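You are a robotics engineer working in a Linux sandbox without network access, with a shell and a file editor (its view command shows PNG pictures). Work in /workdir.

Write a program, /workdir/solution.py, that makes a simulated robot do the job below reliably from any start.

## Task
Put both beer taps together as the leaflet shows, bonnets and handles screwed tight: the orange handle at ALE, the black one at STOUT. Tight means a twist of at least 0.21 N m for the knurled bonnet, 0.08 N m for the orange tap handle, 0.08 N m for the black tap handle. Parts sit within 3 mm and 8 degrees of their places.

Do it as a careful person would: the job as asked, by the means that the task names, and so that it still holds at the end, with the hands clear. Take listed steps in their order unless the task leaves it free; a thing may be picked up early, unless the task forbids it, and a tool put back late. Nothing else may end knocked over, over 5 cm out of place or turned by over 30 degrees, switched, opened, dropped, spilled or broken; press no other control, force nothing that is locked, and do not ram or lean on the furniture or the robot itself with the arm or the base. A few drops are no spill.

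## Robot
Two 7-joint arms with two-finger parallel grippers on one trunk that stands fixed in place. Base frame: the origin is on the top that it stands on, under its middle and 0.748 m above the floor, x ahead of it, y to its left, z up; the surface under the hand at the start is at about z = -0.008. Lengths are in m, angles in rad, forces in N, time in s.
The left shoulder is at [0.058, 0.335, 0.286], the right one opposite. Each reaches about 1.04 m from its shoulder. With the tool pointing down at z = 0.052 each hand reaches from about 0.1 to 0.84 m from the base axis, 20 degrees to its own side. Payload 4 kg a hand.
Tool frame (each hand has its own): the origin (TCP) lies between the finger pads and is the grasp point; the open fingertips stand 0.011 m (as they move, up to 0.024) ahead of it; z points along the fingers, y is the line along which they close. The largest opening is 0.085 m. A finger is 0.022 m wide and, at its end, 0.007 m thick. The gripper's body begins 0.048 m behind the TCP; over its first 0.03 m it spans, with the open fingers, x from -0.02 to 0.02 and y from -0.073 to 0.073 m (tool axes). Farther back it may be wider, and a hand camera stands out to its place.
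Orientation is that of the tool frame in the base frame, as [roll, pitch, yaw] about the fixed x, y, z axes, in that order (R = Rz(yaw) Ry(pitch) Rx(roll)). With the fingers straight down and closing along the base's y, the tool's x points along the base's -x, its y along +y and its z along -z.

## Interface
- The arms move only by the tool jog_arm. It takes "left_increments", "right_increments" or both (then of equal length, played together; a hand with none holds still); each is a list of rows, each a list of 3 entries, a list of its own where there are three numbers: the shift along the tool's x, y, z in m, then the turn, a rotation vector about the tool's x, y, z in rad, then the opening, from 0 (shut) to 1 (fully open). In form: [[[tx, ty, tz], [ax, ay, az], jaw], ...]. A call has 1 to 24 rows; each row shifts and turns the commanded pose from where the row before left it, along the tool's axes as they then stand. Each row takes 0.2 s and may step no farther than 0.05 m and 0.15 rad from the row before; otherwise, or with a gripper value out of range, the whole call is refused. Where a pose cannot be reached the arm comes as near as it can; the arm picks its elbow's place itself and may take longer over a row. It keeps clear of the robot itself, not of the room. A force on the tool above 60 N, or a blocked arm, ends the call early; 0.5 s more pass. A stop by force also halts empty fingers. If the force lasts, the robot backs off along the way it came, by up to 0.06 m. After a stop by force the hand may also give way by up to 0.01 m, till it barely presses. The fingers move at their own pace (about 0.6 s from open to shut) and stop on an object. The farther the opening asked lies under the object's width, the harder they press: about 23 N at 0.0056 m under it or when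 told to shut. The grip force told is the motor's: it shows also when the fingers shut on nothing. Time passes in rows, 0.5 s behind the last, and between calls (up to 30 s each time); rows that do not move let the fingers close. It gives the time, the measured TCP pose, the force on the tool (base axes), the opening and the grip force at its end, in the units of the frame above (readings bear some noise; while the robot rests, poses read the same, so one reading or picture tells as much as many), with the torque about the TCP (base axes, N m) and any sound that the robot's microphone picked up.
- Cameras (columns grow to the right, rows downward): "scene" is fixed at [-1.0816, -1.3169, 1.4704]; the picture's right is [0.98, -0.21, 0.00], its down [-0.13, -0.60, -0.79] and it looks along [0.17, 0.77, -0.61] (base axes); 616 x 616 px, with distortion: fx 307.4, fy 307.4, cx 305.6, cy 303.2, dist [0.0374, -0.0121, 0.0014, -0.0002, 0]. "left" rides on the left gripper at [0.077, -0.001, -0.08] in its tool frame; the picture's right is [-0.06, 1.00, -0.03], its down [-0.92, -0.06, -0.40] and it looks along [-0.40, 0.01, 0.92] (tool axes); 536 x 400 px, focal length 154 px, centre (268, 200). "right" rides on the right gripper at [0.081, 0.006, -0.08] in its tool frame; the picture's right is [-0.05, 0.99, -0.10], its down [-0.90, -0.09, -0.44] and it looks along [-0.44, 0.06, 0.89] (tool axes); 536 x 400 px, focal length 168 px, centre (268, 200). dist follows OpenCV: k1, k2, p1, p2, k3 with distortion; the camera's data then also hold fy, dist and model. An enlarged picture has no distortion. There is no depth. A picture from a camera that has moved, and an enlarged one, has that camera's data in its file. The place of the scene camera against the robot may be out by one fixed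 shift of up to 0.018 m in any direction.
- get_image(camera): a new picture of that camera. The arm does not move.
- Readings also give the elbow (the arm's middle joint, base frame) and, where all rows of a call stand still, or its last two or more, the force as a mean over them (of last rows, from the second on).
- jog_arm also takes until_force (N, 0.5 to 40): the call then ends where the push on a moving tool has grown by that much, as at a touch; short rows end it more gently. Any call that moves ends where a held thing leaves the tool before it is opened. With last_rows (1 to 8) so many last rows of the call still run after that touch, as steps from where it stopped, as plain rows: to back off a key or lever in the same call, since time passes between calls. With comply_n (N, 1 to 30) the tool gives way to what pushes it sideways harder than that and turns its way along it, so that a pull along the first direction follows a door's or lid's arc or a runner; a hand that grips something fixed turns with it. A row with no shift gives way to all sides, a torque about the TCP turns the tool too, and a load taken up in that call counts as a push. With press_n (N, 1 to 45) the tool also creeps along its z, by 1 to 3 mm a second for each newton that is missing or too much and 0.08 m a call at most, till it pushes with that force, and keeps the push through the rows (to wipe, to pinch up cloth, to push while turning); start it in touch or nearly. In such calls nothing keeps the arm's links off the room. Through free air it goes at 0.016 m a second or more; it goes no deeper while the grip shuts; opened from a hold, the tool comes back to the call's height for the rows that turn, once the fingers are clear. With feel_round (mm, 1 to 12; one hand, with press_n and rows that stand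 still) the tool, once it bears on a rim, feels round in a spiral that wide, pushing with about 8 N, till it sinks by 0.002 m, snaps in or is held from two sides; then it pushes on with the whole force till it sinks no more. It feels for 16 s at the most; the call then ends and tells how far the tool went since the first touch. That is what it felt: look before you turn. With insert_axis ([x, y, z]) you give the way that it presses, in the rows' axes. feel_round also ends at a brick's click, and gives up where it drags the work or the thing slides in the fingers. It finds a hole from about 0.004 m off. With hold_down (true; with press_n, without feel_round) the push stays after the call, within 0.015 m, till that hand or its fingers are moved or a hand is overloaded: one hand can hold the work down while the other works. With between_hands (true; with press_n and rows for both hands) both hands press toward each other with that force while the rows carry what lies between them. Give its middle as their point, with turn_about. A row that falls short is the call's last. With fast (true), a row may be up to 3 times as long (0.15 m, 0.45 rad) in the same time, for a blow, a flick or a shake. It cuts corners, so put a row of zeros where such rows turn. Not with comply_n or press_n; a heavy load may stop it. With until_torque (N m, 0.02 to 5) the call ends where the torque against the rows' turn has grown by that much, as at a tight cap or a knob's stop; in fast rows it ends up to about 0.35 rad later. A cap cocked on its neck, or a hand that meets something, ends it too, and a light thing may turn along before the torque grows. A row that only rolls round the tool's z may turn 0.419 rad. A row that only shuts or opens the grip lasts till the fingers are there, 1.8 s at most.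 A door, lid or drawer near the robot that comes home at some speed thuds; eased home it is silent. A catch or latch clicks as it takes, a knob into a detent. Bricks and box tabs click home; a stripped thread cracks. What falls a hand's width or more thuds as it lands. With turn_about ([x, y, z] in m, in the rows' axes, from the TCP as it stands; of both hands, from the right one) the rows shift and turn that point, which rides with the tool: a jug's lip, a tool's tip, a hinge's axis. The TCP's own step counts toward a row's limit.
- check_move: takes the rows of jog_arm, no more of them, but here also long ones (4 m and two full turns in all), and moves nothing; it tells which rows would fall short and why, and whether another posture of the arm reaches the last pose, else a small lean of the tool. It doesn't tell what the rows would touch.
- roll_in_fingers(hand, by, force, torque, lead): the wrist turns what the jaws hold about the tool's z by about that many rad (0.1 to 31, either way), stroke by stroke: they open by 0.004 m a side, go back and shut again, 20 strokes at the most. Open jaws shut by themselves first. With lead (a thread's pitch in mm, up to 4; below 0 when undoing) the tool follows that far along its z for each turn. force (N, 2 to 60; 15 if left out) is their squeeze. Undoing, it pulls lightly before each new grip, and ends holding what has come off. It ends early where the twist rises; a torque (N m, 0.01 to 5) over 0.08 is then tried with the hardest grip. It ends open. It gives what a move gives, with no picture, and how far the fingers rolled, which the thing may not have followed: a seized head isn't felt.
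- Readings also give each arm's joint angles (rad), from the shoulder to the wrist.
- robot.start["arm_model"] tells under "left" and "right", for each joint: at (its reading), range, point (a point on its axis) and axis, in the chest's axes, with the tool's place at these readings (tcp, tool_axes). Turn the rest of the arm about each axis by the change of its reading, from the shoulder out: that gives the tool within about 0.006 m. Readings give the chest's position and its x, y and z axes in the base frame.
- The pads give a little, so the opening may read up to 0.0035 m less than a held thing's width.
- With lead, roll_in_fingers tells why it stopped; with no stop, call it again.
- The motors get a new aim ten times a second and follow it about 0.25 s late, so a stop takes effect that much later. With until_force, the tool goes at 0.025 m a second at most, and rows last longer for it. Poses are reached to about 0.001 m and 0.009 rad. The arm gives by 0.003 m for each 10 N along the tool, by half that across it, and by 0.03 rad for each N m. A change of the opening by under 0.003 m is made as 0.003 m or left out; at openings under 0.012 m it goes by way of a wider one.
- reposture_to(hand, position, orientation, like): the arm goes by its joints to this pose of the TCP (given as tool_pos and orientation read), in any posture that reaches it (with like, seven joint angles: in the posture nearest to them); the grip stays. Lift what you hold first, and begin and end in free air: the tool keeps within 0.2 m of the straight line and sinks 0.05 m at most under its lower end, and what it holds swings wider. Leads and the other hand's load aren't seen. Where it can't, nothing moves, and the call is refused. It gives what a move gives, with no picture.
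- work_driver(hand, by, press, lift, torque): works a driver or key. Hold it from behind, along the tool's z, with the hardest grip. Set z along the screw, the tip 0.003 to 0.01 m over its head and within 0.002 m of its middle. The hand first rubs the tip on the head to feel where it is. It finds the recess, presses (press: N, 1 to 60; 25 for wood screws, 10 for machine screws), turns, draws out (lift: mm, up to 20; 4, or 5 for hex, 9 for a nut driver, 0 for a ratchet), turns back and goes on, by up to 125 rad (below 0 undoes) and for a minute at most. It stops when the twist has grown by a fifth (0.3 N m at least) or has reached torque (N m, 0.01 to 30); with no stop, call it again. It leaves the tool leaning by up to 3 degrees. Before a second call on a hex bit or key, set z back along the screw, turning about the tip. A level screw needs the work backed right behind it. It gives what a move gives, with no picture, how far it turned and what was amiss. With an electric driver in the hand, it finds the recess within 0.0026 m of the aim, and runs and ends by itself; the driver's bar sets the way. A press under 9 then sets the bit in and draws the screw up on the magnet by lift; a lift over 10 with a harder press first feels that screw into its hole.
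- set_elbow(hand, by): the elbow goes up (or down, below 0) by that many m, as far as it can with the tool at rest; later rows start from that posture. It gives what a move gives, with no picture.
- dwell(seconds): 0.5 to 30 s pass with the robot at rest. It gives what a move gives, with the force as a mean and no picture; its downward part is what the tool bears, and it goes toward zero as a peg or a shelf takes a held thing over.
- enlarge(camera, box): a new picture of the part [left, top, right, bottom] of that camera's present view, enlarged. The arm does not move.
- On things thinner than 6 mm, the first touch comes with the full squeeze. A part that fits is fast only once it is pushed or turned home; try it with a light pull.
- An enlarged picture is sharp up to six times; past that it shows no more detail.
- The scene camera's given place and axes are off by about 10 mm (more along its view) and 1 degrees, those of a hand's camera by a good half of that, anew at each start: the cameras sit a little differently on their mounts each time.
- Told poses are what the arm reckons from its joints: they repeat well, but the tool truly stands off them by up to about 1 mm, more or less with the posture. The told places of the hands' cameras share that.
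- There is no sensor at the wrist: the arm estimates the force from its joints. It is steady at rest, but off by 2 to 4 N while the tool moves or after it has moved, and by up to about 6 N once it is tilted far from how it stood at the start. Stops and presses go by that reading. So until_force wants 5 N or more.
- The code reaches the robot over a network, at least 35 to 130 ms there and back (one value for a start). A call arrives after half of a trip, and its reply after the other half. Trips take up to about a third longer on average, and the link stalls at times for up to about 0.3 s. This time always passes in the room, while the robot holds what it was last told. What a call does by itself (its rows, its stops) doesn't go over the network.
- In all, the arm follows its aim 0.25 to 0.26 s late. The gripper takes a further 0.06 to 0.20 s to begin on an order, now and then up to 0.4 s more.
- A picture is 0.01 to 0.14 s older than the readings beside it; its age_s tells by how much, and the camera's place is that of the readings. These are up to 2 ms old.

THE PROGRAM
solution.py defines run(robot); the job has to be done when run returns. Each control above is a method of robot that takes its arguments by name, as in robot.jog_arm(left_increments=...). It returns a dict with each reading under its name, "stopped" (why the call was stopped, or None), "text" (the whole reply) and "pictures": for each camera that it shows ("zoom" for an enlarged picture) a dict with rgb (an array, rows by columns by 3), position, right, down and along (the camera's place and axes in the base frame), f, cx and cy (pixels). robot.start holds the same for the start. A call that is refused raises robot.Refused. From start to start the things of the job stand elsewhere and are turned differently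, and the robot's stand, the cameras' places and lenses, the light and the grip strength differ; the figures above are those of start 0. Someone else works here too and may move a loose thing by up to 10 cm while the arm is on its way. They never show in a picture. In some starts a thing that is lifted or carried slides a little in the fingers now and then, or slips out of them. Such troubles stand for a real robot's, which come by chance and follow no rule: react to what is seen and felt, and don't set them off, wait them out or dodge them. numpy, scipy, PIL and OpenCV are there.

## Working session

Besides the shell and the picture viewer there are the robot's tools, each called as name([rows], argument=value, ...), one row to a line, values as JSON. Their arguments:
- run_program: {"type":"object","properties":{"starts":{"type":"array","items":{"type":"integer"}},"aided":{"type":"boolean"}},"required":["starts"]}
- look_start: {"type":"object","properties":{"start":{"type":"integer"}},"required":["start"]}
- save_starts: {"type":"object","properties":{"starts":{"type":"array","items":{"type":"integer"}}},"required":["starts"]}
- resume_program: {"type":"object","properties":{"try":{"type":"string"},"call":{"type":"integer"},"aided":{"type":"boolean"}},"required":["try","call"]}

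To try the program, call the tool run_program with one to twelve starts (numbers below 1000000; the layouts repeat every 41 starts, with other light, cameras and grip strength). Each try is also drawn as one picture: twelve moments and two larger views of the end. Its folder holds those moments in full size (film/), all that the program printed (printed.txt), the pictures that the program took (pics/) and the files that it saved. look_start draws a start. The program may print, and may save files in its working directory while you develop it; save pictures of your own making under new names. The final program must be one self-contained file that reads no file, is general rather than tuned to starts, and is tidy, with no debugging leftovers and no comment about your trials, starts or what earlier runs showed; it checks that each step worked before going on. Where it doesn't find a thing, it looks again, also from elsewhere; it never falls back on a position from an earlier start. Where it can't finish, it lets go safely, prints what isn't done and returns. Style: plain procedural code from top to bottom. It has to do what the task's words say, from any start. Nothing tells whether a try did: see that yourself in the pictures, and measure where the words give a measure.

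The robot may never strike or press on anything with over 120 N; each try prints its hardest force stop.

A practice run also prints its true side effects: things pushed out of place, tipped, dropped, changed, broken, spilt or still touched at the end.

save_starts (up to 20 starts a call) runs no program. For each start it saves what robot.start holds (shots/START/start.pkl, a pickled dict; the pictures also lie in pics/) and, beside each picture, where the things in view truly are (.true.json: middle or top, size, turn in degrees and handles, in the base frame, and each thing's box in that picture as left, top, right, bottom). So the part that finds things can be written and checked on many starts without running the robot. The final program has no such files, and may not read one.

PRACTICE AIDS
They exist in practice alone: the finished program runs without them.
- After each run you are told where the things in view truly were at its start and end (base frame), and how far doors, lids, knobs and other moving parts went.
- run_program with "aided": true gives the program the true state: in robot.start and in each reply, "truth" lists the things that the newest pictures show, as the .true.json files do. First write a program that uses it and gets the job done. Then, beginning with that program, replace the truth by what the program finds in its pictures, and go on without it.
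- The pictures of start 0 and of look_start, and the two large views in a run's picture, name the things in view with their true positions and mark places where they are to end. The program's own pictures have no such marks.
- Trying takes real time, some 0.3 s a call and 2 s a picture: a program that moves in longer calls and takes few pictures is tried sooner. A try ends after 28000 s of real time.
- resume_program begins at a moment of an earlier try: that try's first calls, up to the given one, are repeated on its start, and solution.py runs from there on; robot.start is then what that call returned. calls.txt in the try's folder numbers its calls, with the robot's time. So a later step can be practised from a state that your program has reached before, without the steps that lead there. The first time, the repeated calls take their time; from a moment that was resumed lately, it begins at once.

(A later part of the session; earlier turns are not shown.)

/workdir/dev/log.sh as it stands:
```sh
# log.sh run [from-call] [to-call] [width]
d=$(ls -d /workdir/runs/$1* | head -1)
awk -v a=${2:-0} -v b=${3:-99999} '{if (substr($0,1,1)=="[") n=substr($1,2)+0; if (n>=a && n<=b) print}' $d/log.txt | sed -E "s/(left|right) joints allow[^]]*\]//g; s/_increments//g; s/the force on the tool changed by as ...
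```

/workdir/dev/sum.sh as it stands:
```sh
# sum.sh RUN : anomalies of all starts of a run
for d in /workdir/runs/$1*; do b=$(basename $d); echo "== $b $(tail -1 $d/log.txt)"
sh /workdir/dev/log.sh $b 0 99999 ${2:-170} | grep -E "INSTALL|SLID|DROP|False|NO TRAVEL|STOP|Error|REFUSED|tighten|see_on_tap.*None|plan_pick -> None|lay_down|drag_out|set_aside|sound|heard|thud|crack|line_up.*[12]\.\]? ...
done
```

resume_program(try="029_start46", call=176)

```text
start 46: the program ran to its end; ended at 599 s after 248 calls; force stops 0; side effects: none; picture: runs/030_start46/film.png
truly, at the start (base frame, m): tap lever middle [0.339, 0.38, 0.028], turned 111.0 degrees; bearing washer middle [0.278, 0.367, 0.019], turned 94.0 degrees; brass collar middle [0.272, 0.222, -0.005], turned 35.0 degrees; tap lever middle [0.321, -0.155, 0.028], turned 103.0 degrees; bearing washer middle [0.259, -0.159, 0.019], turned -92.0 degrees; brass collar middle [0.207, -0.035, -0.005], turned -36.0 degrees; knurled bonnet middle [0.157, 0.309, -0.001], turned 6.0 degrees; orange tap handle middle [0.289, -0.335, 0.002], turned -98.0 degrees; knurled bonnet middle [0.23, -0.27, -0.001], turned -55.0 degrees; black tap handle middle [0.367, 0.281, 0.021], turned 55.0 degrees; tap leaflet middle [0.579, 0.0, 0.124], turned -72.0 degrees; drying board middle [0.327, 0.326, 0.005], turned -69.0 degrees; drying board middle [0.302, -0.207, 0.005], turned -77.0 degrees
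truly, at the end (base frame, m): tap lever middle [0.306, 0.108, 0.087], turned 98.0 degrees; bearing washer middle [0.278, 0.367, 0.019], turned 94.0 degrees; brass collar middle [0.272, 0.222, -0.005], turned 35.0 degrees; tap lever middle [0.134, -0.171, -0.004], turned -126.0 degrees; knurled bonnet middle [0.157, 0.309, -0.001], turned 6.0 degrees; orange tap handle middle [0.289, -0.335, 0.002], turned -98.0 degrees; knurled bonnet middle [0.23, -0.27, -0.001], turned -55.0 degrees; black tap handle middle [0.367, 0.281, 0.021], turned 55.0 degrees; drying board middle [0.302, -0.207, 0.005], turned -77.0 degrees
RuntimeError: too many attempts
```

resume_program(try="029_start48", call=309)

```text
start 48: the program ran to its end; ended at 575 s after 96 calls; force stops 0; side effects: none; picture: runs/031_start48/film.png
truly, at the start (base frame, m): tap lever middle [0.27, 0.297, 0.034], turned -75.0 degrees; bearing washer middle [0.207, 0.295, 0.025], turned 101.0 degrees; brass collar middle [0.187, -0.044, 0.001], turned 89.0 degrees; tap lever middle [0.323, -0.213, 0.034], turned 95.0 degrees; bearing washer middle [0.261, -0.209, 0.025], turned 84.0 degrees; brass collar middle [0.39, -0.247, 0.001], turned -54.0 degrees; knurled bonnet middle [0.15, 0.24, 0.004], turned 47.0 degrees; orange tap handle middle [0.245, -0.397, 0.008], turned -101.0 degrees; knurled bonnet middle [0.193, -0.335, 0.004], turned -119.0 degrees; black tap handle middle [0.411, 0.149, 0.008], turned -96.0 degrees; tap leaflet middle [0.603, -0.112, 0.134], turned -87.0 degrees; drying board middle [0.297, -0.262, 0.011], turned -85.0 degrees; drying board middle [0.248, 0.246, 0.011], turned -79.0 degrees
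truly, at the end (base frame, m): tap lever middle [0.308, -0.072, 0.092], turned -95.0 degrees; bearing washer middle [0.319, 0.047, 0.091], turned 74.0 degrees; brass collar middle [0.187, -0.044, 0.001], turned 89.0 degrees; tap lever middle [0.32, 0.046, 0.092], turned -99.0 degrees; bearing washer middle [0.308, -0.072, 0.091], turned 52.0 degrees; brass collar middle [0.39, -0.247, 0.001], turned -54.0 degrees; knurled bonnet middle [0.15, 0.24, 0.004], turned 47.0 degrees; orange tap handle middle [0.245, -0.397, 0.008], turned -101.0 degrees; knurled bonnet middle [0.193, -0.335, 0.004], turned -119.0 degrees; black tap handle middle [0.411, 0.149, 0.008], turned -96.0 degrees; drying board middle [0.297, -0.262, 0.011], turned -85.0 degrees; tap leaflet middle [0.603, -0.112, 0.134], turned -87.0 degrees
Not done at ALE: bonnet, collar, handle.
Not done at STOUT: bonnet, collar, handle.
```

```bash
cd /workdir && wc -l src/* && sh dev/sum.sh 030
```

```text
  131 src/a_head.py
  192 src/b_shapes.py
  264 src/c_arms.py
  163 src/d_vision.py
   85 src/e_look.py
  236 src/f_find.py
  149 src/g_scene.py
  375 src/h_grip.py
  202 src/i_fit.py
   54 src/y_job.py
 1851 total
== 030_start46 [424 599 cpu85] CHECKPOINT 424 end
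  #INSTALL STOUT
[176 0] > plan_pick -> None 
[186 262] > plan_pick -> None 
[212 296] > drag_out <lever p [265.1 -77. -2.9] z [-0.998 0.001 -0.07 ] score 0.42 seen 4.4> 0 -> True 
[212 296] > plan_pick -> None 
[218 310] > plan_pick -> None 
[244 344] > drag_out <lever p [264.4 -77.9 -4.5] z [-0.994 0.055 -0.097] score 0.42 seen 4.4> 1 -> True 
[244 344] > plan_pick -> None 
[250 358] > plan_pick -> None 
[280 396] > drag_out <lever p [264.2 -79.3 -4.9] z [-0.997 0.022 -0.073] score 0.42 seen 4.4> 2 -> True 
[280 396] > plan_pick -> None 
[291 419] > plan_pick -> None 
[317 452] > drag_out <lever p [263.8 -79.8 -4.9] z [-0.996 0.031 -0.081] score 0.42 seen 4.4> 3 -> True 
[317 452] > plan_pick -> None 
[323 463] > plan_pick -> None 
[347 490] > drag_out <lever p [263.6 -79.2 -6.2] z [-0.998 0.026 -0.058] score 0.42 seen 4.4> 4 -> True 
[347 490] > plan_pick -> None 
[353 502] > plan_pick -> None 
[383 540] > drag_out <lever p [262.1 -79.7 -4.6] z [-0.999 0.022 -0.038] score 0.42 seen 4.4> 5 -> True 
[400 577] > fit_load -> <lever p [203.1 -79.7 50.2] z [-0.999 0.029 -0.046] score 0.31 seen 0.7> moved [-0.1 -0.2 0.2] turn 1 SLID
[406 588] > lay_down left -> None 
 return True if kind in tap.parts else _install1(job, tap, kind) and False
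RuntimeError: too many attempts
```

```bash
cd /workdir && ls runs | tail -20 && cat src/a_head.py src/y_job.py
```

```text
027_start29
027_start30
027_start39
027_start8
028_start131
028_start162
028_start43
028_start44
028_start60
028_start61
028_start73
028_start78
029_start45
029_start46
029_start47
029_start48
029_start63
029_start77
030_start46
031_start48
"""Puts two beer taps together: levers, washers, bonnets, collars, then handles.

Things are found by fitting their outlines to the edges in the hand cameras'
pictures. Lengths are in m unless a table says mm; a pose is (position, axes).
"""
from functools import lru_cache
from itertools import islice, product
from types import SimpleNamespace as Record

import cv2
import numpy as np
from scipy.fft import fft2, ifft2
from scipy.optimize import least_squares
from scipy.spatial.transform import Rotation

MM = 0.001
X, Y, Z = np.eye(3)
HANDS = ("left", "right")
SIDE = {"left": 1, "right": -1}
OTHER = {"left": "right", "right": "left"}
DOWN = np.diag([-1.0, 1.0, -1.0])
WIDEST = 0.085


# ---------------------------------------------------------------- geometry

def unit(v):
    return v / np.maximum(np.linalg.norm(v, axis=-1, keepdims=True), 1e-12)


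def length(v):
    return np.linalg.norm(v, axis=-1)


def turn(vector):
    return Rotation.from_rotvec(vector).as_matrix()


def turn_between(axes, other):
    """The rotation vector, in the first axes, that leads to the other axes."""
    return Rotation.from_matrix(axes.T @ other).as_rotvec()


def angle(a, b):
    return np.arctan2(length(np.cross(a, b)), np.sum(a * b, axis=-1))


def angle_about(axis, a, b):
    return np.arctan2(np.sum(np.cross(a, b) * axis, axis=-1), np.sum(a * b, axis=-1))


def swing(a, b):
    """The shortest rotation from one direction to another."""
    axis = np.cross(a, b)
    if length(axis) < 1e-9:
        axis = np.cross(a, X if abs(a[0]) < 0.9 else Y)
    return turn(unit(axis) * angle(a, b))


def compose(a, b):
    return a[0] + a[1] @ b[0], a[1] @ b[1]


def invert(a):
    return -a[1].T @ a[0], a[1].T


def shifted(pose, by):
    return pose[0] + by, pose[1]


def placed(thing, pose):
    return Record(**{**vars(thing), "pose": pose})


def among(thing, things):
    return any(thing is other for other in things)


def box(pose, low, high, size=MM):
    """A solid is (middle, axes, half sizes, whether it is a cylinder)."""
    low, high = np.array(low) * size, np.array(high) * size
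    return pose[0] + pose[1] @ (low + high) / 2, pose[1], np.abs(high - low) / 2, False


def rod(pose, start, end, radius, size=MM):
    a, b = (pose[0] + pose[1] @ np.array(p) * size for p in (start, end))
    half = np.array([radius * size, radius * size, length(b - a) / 2])
    return (a + b) / 2, swing(Z, unit(b - a)), half, True


def distance(solids, points, limit=0.03):
    """Signed distance from each point to the nearest solid, up to a limit."""
    flat = points.reshape(-1, 3)
    best = np.full(len(flat), limit)
    low, high = flat.min(axis=0, initial=9), flat.max(axis=0, initial=-9)
    for middle, axes, half, is_round in solids:
        extent = np.abs(axes) @ half + limit
        if np.any(middle + extent < low) or np.any(middle - extent > high):
            continue
        near = np.flatnonzero(np.abs(flat[:, 2] - middle[2]) < extent[2])
        for k in (0, 1):
            near = near[np.abs(flat[near, k] - middle[k]) < extent[k]]
        local = np.abs((flat[near] - middle) @ axes)
        out = local - half
        if is_round:
            out[:, 0] = np.hypot(local[:, 0], local[:, 1]) - half[0]
            out[:, 1] = -1
        found = length(np.maximum(out, 0)) + np.minimum(out.max(axis=1), 0)
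        best[near] = np.minimum(best[near], found)
    return best.reshape(points.shape[:-1])


def hidden(solids, eye, points):
    """For each point, whether a solid lies between it and the eye."""
    if not solids:
        return np.zeros(len(points), bool)
    middle, axes, half, is_round = (np.array(column) for column in zip(*solids))
    start = np.einsum("si,sij->sj", eye - middle, axes)[:, None]
    ray = (points - eye) @ axes + 1e-12
    a, b = (-half[:, None] - start) / ray, (half[:, None] - start) / ray
    enter, leave = np.minimum(a, b).max(axis=2), np.maximum(a, b).min(axis=2)
    square = np.sum(ray[..., :2] ** 2, axis=2)
    nearest = -np.sum(ray[..., :2] * start[..., :2], axis=2) / square
    chord = nearest ** 2 - (np.sum(start[..., :2] ** 2, axis=2) - half[:, :1] ** 2) / square
    chord = np.where(is_round[:, None], np.sqrt(np.maximum(chord, 0)), np.inf)
    enter, leave = np.maximum(enter, nearest - chord), np.minimum(leave, nearest + chord)
    short_of = 1 - 3 * MM / length(points - eye)
    return np.any((enter > 0) & (enter < np.minimum(leave, short_of)), axis=0)


# ---------------------------------------------------------------- the job

STEPS = ("lever", "washer", "bonnet", "collar", "handle")


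def new_job(robot):
    job = Record(robot=robot, reading=robot.start, arms={}, things=[], fixed=list(ROBOT_BODY),
                 keep_out=[], taps=[], failed_grips=[], looked_under=[], empty_places=[])
    for hand in HANDS:
        arm = job.arms[hand] = Record(hand=hand, gap=WIDEST, load=None, parked=False)
        arm.aim = tool_pose(job, arm)
        picture = robot.start["pictures"][hand]
        told = compose(invert(arm.aim), camera_pose(picture))
        arm.lens = Record(told=told, pose=told, f=picture["f"],
                          frame=np.array(picture["rgb"].shape[1::-1], float))
    job.first_views = [view_of(job, arm, robot.start["pictures"][hand]) for hand, arm in job.arms.items()]
    return job


def assemble(job):
    """Follows the leaflet, each step on both taps, and stops at the first part that won't go on."""
    for step, tap in product(STEPS, job.taps):
        if not install(job, tap, tap.handle if step == "handle" else step):
            return


def stand_clear(job):
    for arm in job.arms.values():
        if still_holds(job, arm):
            lay_down(job, arm)
        if not arm.parked and not travel(job, arm, ready_pose(arm)):
            move(job, arm, shifted(arm.aim, max(0.35 - arm.aim[0][2], 0) * Z), 0.02)


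def report(job):
    if not job.taps:
        print("Not done: the stand with the taps was not found.")
    for tap in job.taps:
        missing = STEPS[len(tap.parts):]
        print(f"Not done at {tap.name}: {', '.join(missing)}." if missing else f"{tap.name} is put together.")
        for kind, part in tap.parts.items():
            if kind in TIGHT and part.borne < TIGHT[kind]:
                print(f"Not sure to be tight: the {kind} at {tap.name}; the fingers slip at {part.borne:.2f} N m.")


def run(robot):
    job = new_job(robot)
    try:
        if learn_bench(job):
            assemble(job)
    except robot.Refused as refusal:
        print("The robot refused a move:", refusal)
    stand_clear(job)
    report(job)
```

```bash
cd /workdir && cat src/b_shapes.py src/c_arms.py
```

```text
# ---------------------------------------------------------------- shapes, in mm

# Cross sections (radius, height) of the turned parts, about their middles, as fitted.
HANDLE = [(0.1, 52.5), (6.2, 52.5), (12.9, 43.2), (13.3, 41.5), (13.1, 30.0), (8.6, -24.0),
          (9.5, -35.2), (9.4, -35.22), (9.4, -52.5), (4.1, -52.5)]
SECTION = {
    "lever": [(0.1, 30.0), (3.9, 30.0), (3.9, -6.0), (6.8, -11.5), (0.1, -18.3)],
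    "washer": [(4.45, -2.5), (4.45, 2.5), (9.87, 2.5), (9.87, -2.5)],
    "bonnet": [(4.85, 8.5), (14.2, 8.5), (14.75, 6.2), (14.75, -8.5), (10.5, -8.5)],
    "collar": [(4.45, -5.0), (4.45, 5.0), (9.07, 5.0), (9.07, -5.0)],
    "orange handle": HANDLE,
    "black handle": HANDLE,
}
HALF_HEIGHT = {kind: max(z for _, z in section) for kind, section in SECTION.items()}
RADIUS = {kind: max(r for r, _ in section) for kind, section in SECTION.items()}
HANDLES = ("orange handle", "black handle")

# The stand's axes: origin in the middle of its label, x toward the back plate.
PLATE = 5.0
NECKS = np.array([(67.3, 58.0, 84.7), (67.3, -58.0, 84.7)])

# A drying board's axes: origin in the middle of its top, x along its length.
BOARD = 18.0
BOARD_SEAT = {"lever": np.array([-45.0, 30.0, 18.6]), "washer": np.array([-55.0, -30.0, 10.0])}

BASE = np.zeros(3), np.eye(3)
LEVER_CORE = [rod(BASE, (0, 0, -8), (0, 0, 28.8), 3.7, 1), box(BASE, (-5.6, -1.8, -29.8), (5.6, 1.8, -12), 1)]
ROBOT_BODY = [rod(BASE, (0, 0, -20), (0, 0, 55), 55), box(BASE, (-120, -35, 40), (72, 35, 80)),
              rod(BASE, (0, 0, 60), (-150, 0, 720), 32), box(BASE, (-180, -70, 720), (-30, 70, 880)),
              *(rod(BASE, (60, y, 0), (60, y, 345), 56) for y in (330, -330)),
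              *(box(BASE, (8, y - 52, -20), (112, y + 52, 5)) for y in (330, -330))]


def rectangle(x0, x1, y0, y1, z, step=3.0):
    """Points and tangents along a level rectangle's sides, short of the corners."""
    corners = np.array([(x0, y0, z), (x1, y0, z), (x1, y1, z), (x0, y1, z)], float)
    return joined([line(a, b, step, 4.0) for a, b in zip(corners, np.roll(corners, -1, axis=0))])


def line(a, b, step, inset=0.0):
    a, b = np.array(a, float), np.array(b, float)
    along = np.linspace(inset, length(b - a) - inset, max(int(length(b - a) / step), 2))
    return a + along[:, None] * unit(b - a), np.tile(unit(b - a), (len(along), 1))


def circle(radius, height, count=48):
    around = np.arange(count) * 2 * np.pi / count
    cos, sin = np.cos(around)[:, None], np.sin(around)[:, None]
    return radius * (cos * X + sin * Y) + height * Z, cos * Y - sin * X


def joined(curves):
    return tuple(np.vstack(column) for column in zip(*curves))


def turned_outline(section, eye):
    """The rims and flanks of a turned part that show from the eye."""
    corners = np.array(section)
    sides = np.roll(corners, -1, axis=0) - corners
    normals = unit(sides[:, ::-1] * [-1, 1])
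    step = max(1.0, np.ptp(corners[:, 1]) / 55)
    away, bearing = np.hypot(eye[0], eye[1]) + 1e-6, np.arctan2(eye[1], eye[0])
    curves = []
    for k, (radius, height) in enumerate(corners):
        faces = [n for n in (normals[k - 1], normals[k]) if n[0] > -0.5]
        if normals[k - 1] @ normals[k] < 0.85 and radius > 1:
            points, tangents = circle(radius, height, max(int(5 * radius / step), 28))
            outward = (points[:, :2] @ eye[:2]) / radius - radius
            shows = np.any([n[0] * outward + n[1] * (eye[2] - height) > 0 for n in faces], axis=0)
            curves.append((points[shows], tangents[shows]))
        if normals[k, 0] > 0.3:
            cos = (radius - normals[k, 1] / normals[k, 0] * (eye[2] - height)) / away
            count = round(length(sides[k]) / step * away / length(eye))
            if abs(cos) < 0.97 and count:
                flank = corners[k] + (np.arange(count)[:, None] + 0.5) / count * sides[k]
                for around in (bearing - np.arccos(cos), bearing + np.arccos(cos)):
                    plane = np.array([(np.cos(around), np.sin(around), 0), Z])
                    curves.append((flank @ plane, np.tile(unit(sides[k]) @ plane, (count, 1))))
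    return joined(curves)


def lever_outline(eye):
    """What shows of a lever's top face, stem, ball and flat tang."""
    middle, side = -11.5 * Z, 3.9 * unit(np.cross(Z, eye))
    rim, tangents = (part @ swing(Z, unit(eye - middle)).T for part in circle(6.8, 0, 32))
    tang = np.array([(5.8, 2, -30), (-5.8, 2, -30), (-5.8, -2, -30), (5.8, -2, -30)])
    points, tangents = joined([
        circle(3, 30, 28), (middle + rim, tangents),
        *(line(way * side - 5 * Z, way * side + 28 * Z, 1.6 / max(np.sin(angle(eye, Z)), 0.1)) for way in (1, -1)),
        *(line(a, b, 1.1, 0.7) for a, b in zip(tang, np.roll(tang, 1, axis=0))),
        *(line(a, a + 9 * Z, 1.6, 0.7) for a in tang)])
    sight = unit(points - eye)
    behind_ball = (length(np.cross(sight, middle - eye)) < 6.6) & (length(points - eye) > length(middle - eye))
    shows = ~behind_ball & ~hidden(LEVER_CORE, eye, points)
    return points[shows], tangents[shows]


def outline(kind, eye):
    """Points and tangents of the edges that a thing shows to an eye, in its own axes."""
    if kind == "label":
        return joined([rectangle(-12.5, 12.5, y, y + 75.8, 0, 2) for y in (-96, 20.2)])
    if kind == "stand":
        return joined([rectangle(-17, 137, -108.5, 108.5, 0), rectangle(118.5, 127.5, -100, 100, 88)])
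    if kind == "board":
        return rectangle(-85, 85, -60, 60, 0)
    if kind == "leaflet":
        corners = [(-98, -213, 0), (-98, 213, 0), (57, 213, 268), (57, -213, 268)]
        return joined([line(a, b, 10, 8) for a, b in zip(corners, np.roll(corners, -1, axis=0))])
    if kind == "neck":
        return joined([circle(9.75, 0), circle(7.12, 0)])
    return lever_outline(eye) if kind == "lever" else turned_outline(SECTION[kind], eye)


def solids_of(thing):
    """The room that a thing takes up."""
    boxes, rods = [], []
    if thing.kind == "leaflet":
        sheet = compose(thing.pose, (-98 * thing.size * X, turn(0.524 * Y)))
        return [box(sheet, (-1, -215, 0), (50, 215, 311), thing.size),
                box(thing.pose, (-30, -215, 0), (98, 215, 115), thing.size)]
    if thing.kind == "stand":
        boxes = [((-17, -108.5, -PLATE), (137, 108.5, 0)), ((118.5, -100, 0), (127.5, 100, 88))]
        for x, y, z in NECKS:
            rods += [((44, y, 62), (118, y, 62), 13), ((97, y, 62), (118, y, 62), 18),
                     ((110, y, 62), (118, y, 62), 22), ((x, y, 62), (x, y, z), 10),
                     ((54, y, 52), (35, y, 35), 6), ((35, y, 38), (34, y, 12), 6)]
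    elif thing.kind == "board":
        boxes = [((-85, -60, -BOARD), (85, 60, 0))]
        rods = [((40, 30, 0), (40, 30, 12), 3.6), ((-55, -30, 0), (-55, -30, 7.4), 7)]
    elif thing.kind == "lever":
        boxes = [((-6, -2, -30), (6, 2, -15))]
        rods = [((0, 0, -6), (0, 0, 30), 4), ((0, 0, -15), (0, 0, -7), 6.6)]
    elif thing.kind in HANDLES:
        rods = [((0, 0, -52.5), (0, 0, -12), 9.3), ((0, 0, -12), (0, 0, 15), 11.2),
                ((0, 0, 15), (0, 0, 51), 13.3)]
    else:
        half = HALF_HEIGHT[thing.kind]
        rods = [((0, 0, -half), (0, 0, half), RADIUS[thing.kind])]
    return ([box(thing.pose, *corners, thing.size) for corners in boxes]
            + [rod(thing.pose, *ends, thing.size) for ends in rods])


def slab(top):
    return box(BASE, (-1, -1.5, -0.1), (1.5, 1.5, top), 1)


def spine(part):
    """Points along a part's axis, and the radius of the balls about them that fill it."""
    radius = min(RADIUS[part.kind], HALF_HEIGHT[part.kind]) * part.size
    reach = HALF_HEIGHT[part.kind] * part.size - radius
    return part.pose[0] + np.linspace(-reach, reach, 7)[:, None] * part.pose[1][:, 2], radius


def fingertip(gap):
    """How far the fingertips stand ahead of the TCP."""
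    return np.interp(gap, [0, 0.017, 0.034, 0.043, 0.06, 0.085],
                     [0.024, 0.0242, 0.0231, 0.0221, 0.0191, 0.0112])


def finger_boxes(gap):
    face, tip = gap / 2 / MM, fingertip(gap) / MM
    one = [((-11, face, tip - 38), (11, face + 7, tip)),
           ((-9, face + 7, tip - 38), (9, face + 14, tip - 7)),
           ((-16, face, tip - 55), (16, face + 20, tip - 38)),
           ((-12, face + 20, tip - 55), (12, face + 35, tip - 44)),
           ((-20, face, -48), (20, face / 2 + 55, tip - 55))]
    return [np.array(corners) * [1, side, 1] for corners in one for side in (1, -1)]


HAND_BOXES = [((-20, -70, -92), (20, 70, -48)), ((37, -22, -122), (108, 22, -68)),
              ((-56, -20, -116), (-30, 20, -74)), ((35, -48, -162), (78, 48, -132))]


def hand_solids(pose, gap):
    return ([box(pose, *corners) for corners in finger_boxes(gap) + HAND_BOXES]
            + [rod(pose, (0, 0, -92), (0, 0, -350), 45)])


@lru_cache(64)
def hand_balls(gap):
    """Balls (x, y, z, radius), in m and tool axes, along the hand's edges."""
    balls = []
    for k, corners in enumerate(finger_boxes(gap) + HAND_BOXES):
        step, radius = (5.6, 0) if k < 4 else (12, 1) if k < 8 else (20, 4)
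        ticks = [np.linspace(a, b, int(abs(b - a) / step) + 2) for a, b in zip(*corners)]
        grid = np.stack(np.meshgrid(*ticks), axis=-1).reshape(-1, 3)
        on_face = np.isclose(grid, corners[0]) | np.isclose(grid, corners[1])
        grid = grid[(on_face.sum(axis=1) > 1) | np.isclose(grid[:, 2], corners[1][2])]
        balls.append(np.column_stack([grid, np.full(len(grid), radius)]))
    return np.vstack(balls) * MM


# ---------------------------------------------------------------- the arms

UPPER_ARM, FOREARM, WRIST_TO_TCP = 0.4208, 0.3143, 0.3095


def shoulder(hand):
    return np.array([0.06, 0.33 * SIDE[hand], 0.2858])


def posture(hand, place, axes):
    """Joint angles and elbow with which an arm reaches tool poses, elbow up.

    The angles are those of the left arm; the right one's rolling joints read negated.
    """
    pointing = axes[..., 2]
    span = place - WRIST_TO_TCP * pointing - shoulder(hand)
    far = np.clip(length(span), 0.12, UPPER_ARM + FOREARM - 1e-6)
    out = unit(span * [1, 1, 0])
    lean = angle(span, Z) - np.arccos((UPPER_ARM ** 2 + far ** 2 - FOREARM ** 2) / (2 * UPPER_ARM * far))
    upper = np.sin(lean)[..., None] * out + np.cos(lean)[..., None] * Z
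    fore = unit(span - UPPER_ARM * upper)
    hinge = unit(np.cross(fore, pointing))
    joints = [-np.arctan2(out[..., 1], out[..., 0]), lean, 0 * lean, angle(upper, fore),
              angle_about(fore, np.cross(Z, out), hinge), angle(fore, pointing),
              angle_about(pointing, hinge, -axes[..., 1])]
    return np.stack(joints, axis=-1), shoulder(hand) + UPPER_ARM * upper


def slack(hand, place, axes):
    """How far, in rad, the arm stays from its nearest joint stop at tool poses."""
    joints = posture(hand, place, axes)[0]
    low = np.array([-2.4, -1.5, -1.0, 0.25, -2.6, 0.12, -3.1])
    high = np.array([2.4, 2.1, 1.0, 2.53, 2.6, 2.02, 3.1])
    return np.minimum(joints - low, high - joints).min(axis=-1)


def rolled(hand, place, pointing, roll):
    """Tool axes that point as asked, with the last joint at this roll."""
    sideways = unit(np.cross(pointing, [0.6, 0.0, 0.8]))
    axes = np.stack([np.cross(sideways, pointing), sideways, pointing], axis=-1)
    missing = roll - posture(hand, place, axes)[0][..., 6]
    return axes @ turn(missing[..., None] * Z)


def tool_pose(job, arm):
    return (np.array(job.reading[arm.hand + "_tool_pos"]),
            Rotation.from_euler("xyz", job.reading[arm.hand + "_orientation"]).as_matrix())


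def finger_gap(job, arm):
    return job.reading[arm.hand + "_finger_gap"]


def wrist_roll(job, arm):
    return SIDE[arm.hand] * job.reading[arm.hand + "_joint angles"][6]


def carried(job, arm):
    """The part in a hand, with its pose in the base frame."""
    return placed(arm.load, compose(tool_pose(job, arm), arm.load.pose))


def arm_solids(job, arm):
    pose = tool_pose(job, arm)
    elbow = np.array(job.reading[arm.hand + "_elbow"])
    wrist = pose[0] - WRIST_TO_TCP * pose[1][:, 2]
    links = [rod(BASE, a, b + 0.05 * unit(b - a), 0.055, 1)
             for a, b in ((shoulder(arm.hand), elbow), (elbow, wrist))]
    return links + hand_solids(pose, finger_gap(job, arm))


def scenery(job, but=None):
    things = [thing for thing in job.things if thing is not but]
    return job.fixed + [solid for thing in things for solid in solids_of(thing)]


def obstacles(job, arm, but=None):
    return scenery(job, but) + job.keep_out + arm_solids(job, job.arms[OTHER[arm.hand]])


def clearance(hand, solids, places, axes, gap, load=None):
    """Least distance from the hand, its load and the forearm to the solids, for each pose."""
    balls = hand_balls(gap)
    if load:
        middles, radius = spine(load)
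        balls = np.vstack([balls, np.column_stack([middles, np.full(len(middles), radius)])])
    points = places[:, None] + balls[:, :3] @ axes.transpose(0, 2, 1)
    wrist = places[:, None] - np.linspace(0.125, WRIST_TO_TCP, 7)[:, None] * axes[:, None, :, 2]
    elbow = posture(hand, places, axes)[1][:, None]
    forearm = wrist[:, -1:] + np.linspace(0, 1, 8)[:, None] * (elbow - wrist[:, -1:])
    return np.hstack([distance(solids, points, 0.04) - balls[:, 3], distance(solids, wrist, 0.07) - 0.044,
                      distance(solids, forearm, 0.085) - 0.058]).min(axis=1)


def stacked(poses):
    return np.array([pose[0] for pose in poses]), np.array([pose[1] for pose in poses])


def straight(start, goal, step=0.045):
    """Poses, a row apart, on the straight way from one pose to another."""
    twist = turn_between(start[1], goal[1])
    count = int(max(length(goal[0] - start[0]) / step, length(twist) / 0.14)) + 1
    return [(start[0] + t * (goal[0] - start[0]), start[1] @ turn(t * twist))
            for t in np.arange(1, count + 1) / count]


def rows_for(arm, poses):
    opening = float(np.clip(arm.gap / WIDEST, 0, 1))
    return [[(a[1].T @ (b[0] - a[0])).tolist(), turn_between(a[1], b[1]).tolist(), opening]
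            for a, b in zip([arm.aim] + poses, poses)]


def catch_up(job, arm):
    """Takes the hand's measured pose as its aim, after the robot has steered by itself."""
    place, axes = tool_pose(job, arm)
    arm.aim = place, axes if length(turn_between(axes, arm.aim[1])) > 0.007 else arm.aim[1]


def jog(job, arm, poses, **options):
    """Takes a hand through poses that lie a row apart. Tells why it stopped early, if it did."""
    for first in range(0, len(poses), 24):
        some = poses[first:first + 24]
        job.reading = job.robot.jog_arm(**{arm.hand + "_increments": rows_for(arm, some)}, **options)
        arm.aim, reached = some[-1], tool_pose(job, arm)
        short = (length(reached[0] - arm.aim[0]) > 8 * MM
                 or length(turn_between(reached[1], arm.aim[1])) > 0.05)
        if short or job.reading["stopped"] or "press_n" in options:
            catch_up(job, arm)
        if job.reading["stopped"] or (short and "press_n" not in options):
            return job.reading["stopped"] or "fell short"
    return None


def move(job, arm, goal, step=0.045, **options):
    return jog(job, arm, straight(arm.aim, goal, step) + [goal], **options)


def settle(job, arm, goal, tip=BASE[0], **options):
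    """Eases a hand to a pose and takes out what a tip on it misses its place by."""
    catch_up(job, arm)
    stop = move(job, arm, goal, 0.008, **options)
    for _ in range(3):
        place, axes = tool_pose(job, arm)
        miss = place + axes @ tip - goal[0] - goal[1] @ tip
        if stop or length(miss) < 0.45 * MM:
            break
        arm.aim = shifted(goal, miss)
        stop = move(job, arm, goal)
    return stop


def set_gap(job, arm, gap):
    arm.gap = gap
    jog(job, arm, [arm.aim] * 2)


def crossing(job, arm, start, goal, curved):
    """Poses from one pose to another on which the wrist never rolls through its stop."""
    t = np.linspace(0, 1, 400)[:, None]
    places = start[0] + t * (goal[0] - start[0])
    if curved:
        out = (places - shoulder(arm.hand)) * [1, 1, 0]
        radius = length(out[0]) + t * (length(out[-1]) - length(out[0]))
        places += unit(out) * (radius + curved * np.sin(np.pi * t)) - out
    first, last = (posture(arm.hand, *pose)[0][6] for pose in (start, goal))
    first += 2 * np.pi * round((wrist_roll(job, arm) - first) / (2 * np.pi))
    pointing = unit(start[1][:, 2] + t * (goal[1][:, 2] - start[1][:, 2]))
    axes = rolled(arm.hand, places, pointing, first + t[:, 0] * (last - first))
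    twists = Rotation.from_matrix(axes[:-1].transpose(0, 2, 1) @ axes[1:]).magnitude()
    rows = np.maximum(length(np.diff(places, axis=0)) / 0.04, twists / 0.12)
    if rows.max() > 0.24:
        return None
    total = np.cumsum(rows)
    marks = np.linspace(0, total[-1], int(total[-1]) + 2)[1:-1]
    return [(places[k], axes[k]) for k in np.searchsorted(total, marks)] + [goal]


def routes(job, arm, goal):
    """Ways to a pose, up, across and down, that clear everything; the lowest first."""
    solids = obstacles(job, arm)
    gap = max(arm.gap, finger_gap(job, arm))

    def room(poses):
        return clearance(arm.hand, solids, *stacked(poses), gap, arm.load).min()

    tight = min(room([arm.aim, goal]) - 1.5 * MM, 5 * MM)
    for height in np.arange(np.clip(min(arm.aim[0][2], goal[0][2]), 0.1, 0.5), 0.56, 0.045):
        up, over = (shifted(pose, max(height - pose[0][2], 0) * Z) for pose in (arm.aim, goal))
        rise, fall = straight(arm.aim, up, 0.01), straight(over, goal, 0.01)
        if room(rise + fall) < tight:
            continue
        for curved in (0, 0.001, 0.08):
            across = crossing(job, arm, up, over, curved)
            if not across or posture(arm.hand, *stacked(across))[0][:, 3].max() > 2.52:
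                continue
            between = [pose for a, b in zip([up] + across, across) for pose in straight(a, b, 0.012)]
            if room(between) > 12 * MM:
                yield straight(arm.aim, up) + across + straight(over, goal)


def can_follow(job, arm, poses):
    every = -(-len(poses) // 22)
    rows = rows_for(arm, poses[:-2][::every] + poses[-2:])
    try:
        return "fall short" not in job.robot.check_move(**{arm.hand + "_increments": rows})["text"]
    except job.robot.Refused:
        return False


def raise_elbow(job, arm):
    """Brings an elbow that has wandered aside back to the top, where the plans expect it."""
    if length(posture(arm.hand, *tool_pose(job, arm))[1] - job.reading[arm.hand + "_elbow"]) > 0.05:
        try:
            job.reading = job.robot.set_elbow(hand=arm.hand, by=0.1)
        except job.robot.Refused:
            return
        catch_up(job, arm)


def travel(job, arm, goal, onward=()):
    """Takes a hand to a pose by a clear way, if the poses onward are in reach too."""
    raise_elbow(job, arm)
    for _, poses in zip(range(3), routes(job, arm, goal)):
        if can_follow(job, arm, poses + list(onward)):
            return not jog(job, arm, poses + [goal] * 2)
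    return False


def reposture(job, arm, pose):
    """Goes to a pose by the joints, into the posture with the elbow up."""
    like = posture(arm.hand, *pose)[0] * np.resize([SIDE[arm.hand], 1], 7)
    try:
        job.reading = job.robot.reposture_to(
            hand=arm.hand, position=pose[0].tolist(), like=like.tolist(),
            orientation=Rotation.from_matrix(pose[1]).as_euler("xyz").tolist())
    except job.robot.Refused:
        return travel(job, arm, pose)
    arm.aim = tool_pose(job, arm)
    return not job.reading["stopped"]


def ready_pose(arm):
    place = np.array([0.33, 0.22 * SIDE[arm.hand], 0.39])
    return place, rolled(arm.hand, place, -Z, 0.0)


def park(job, arm):
    """Lifts an arm high over its own column, out of the other's way."""
    if not arm.parked:
        travel(job, arm, ready_pose(arm))
        place = np.array([0.31, 0.33 * SIDE[arm.hand], 0.7])
        arm.parked = reposture(job, arm, (place, rolled(arm.hand, place, unit(X - Z), 0.0)))


def wake(job, arm):
    if arm.parked:
        arm.parked = not reposture(job, arm, ready_pose(arm))


def use(job, arm):
    park(job, job.arms[OTHER[arm.hand]])
    wake(job, arm)
```

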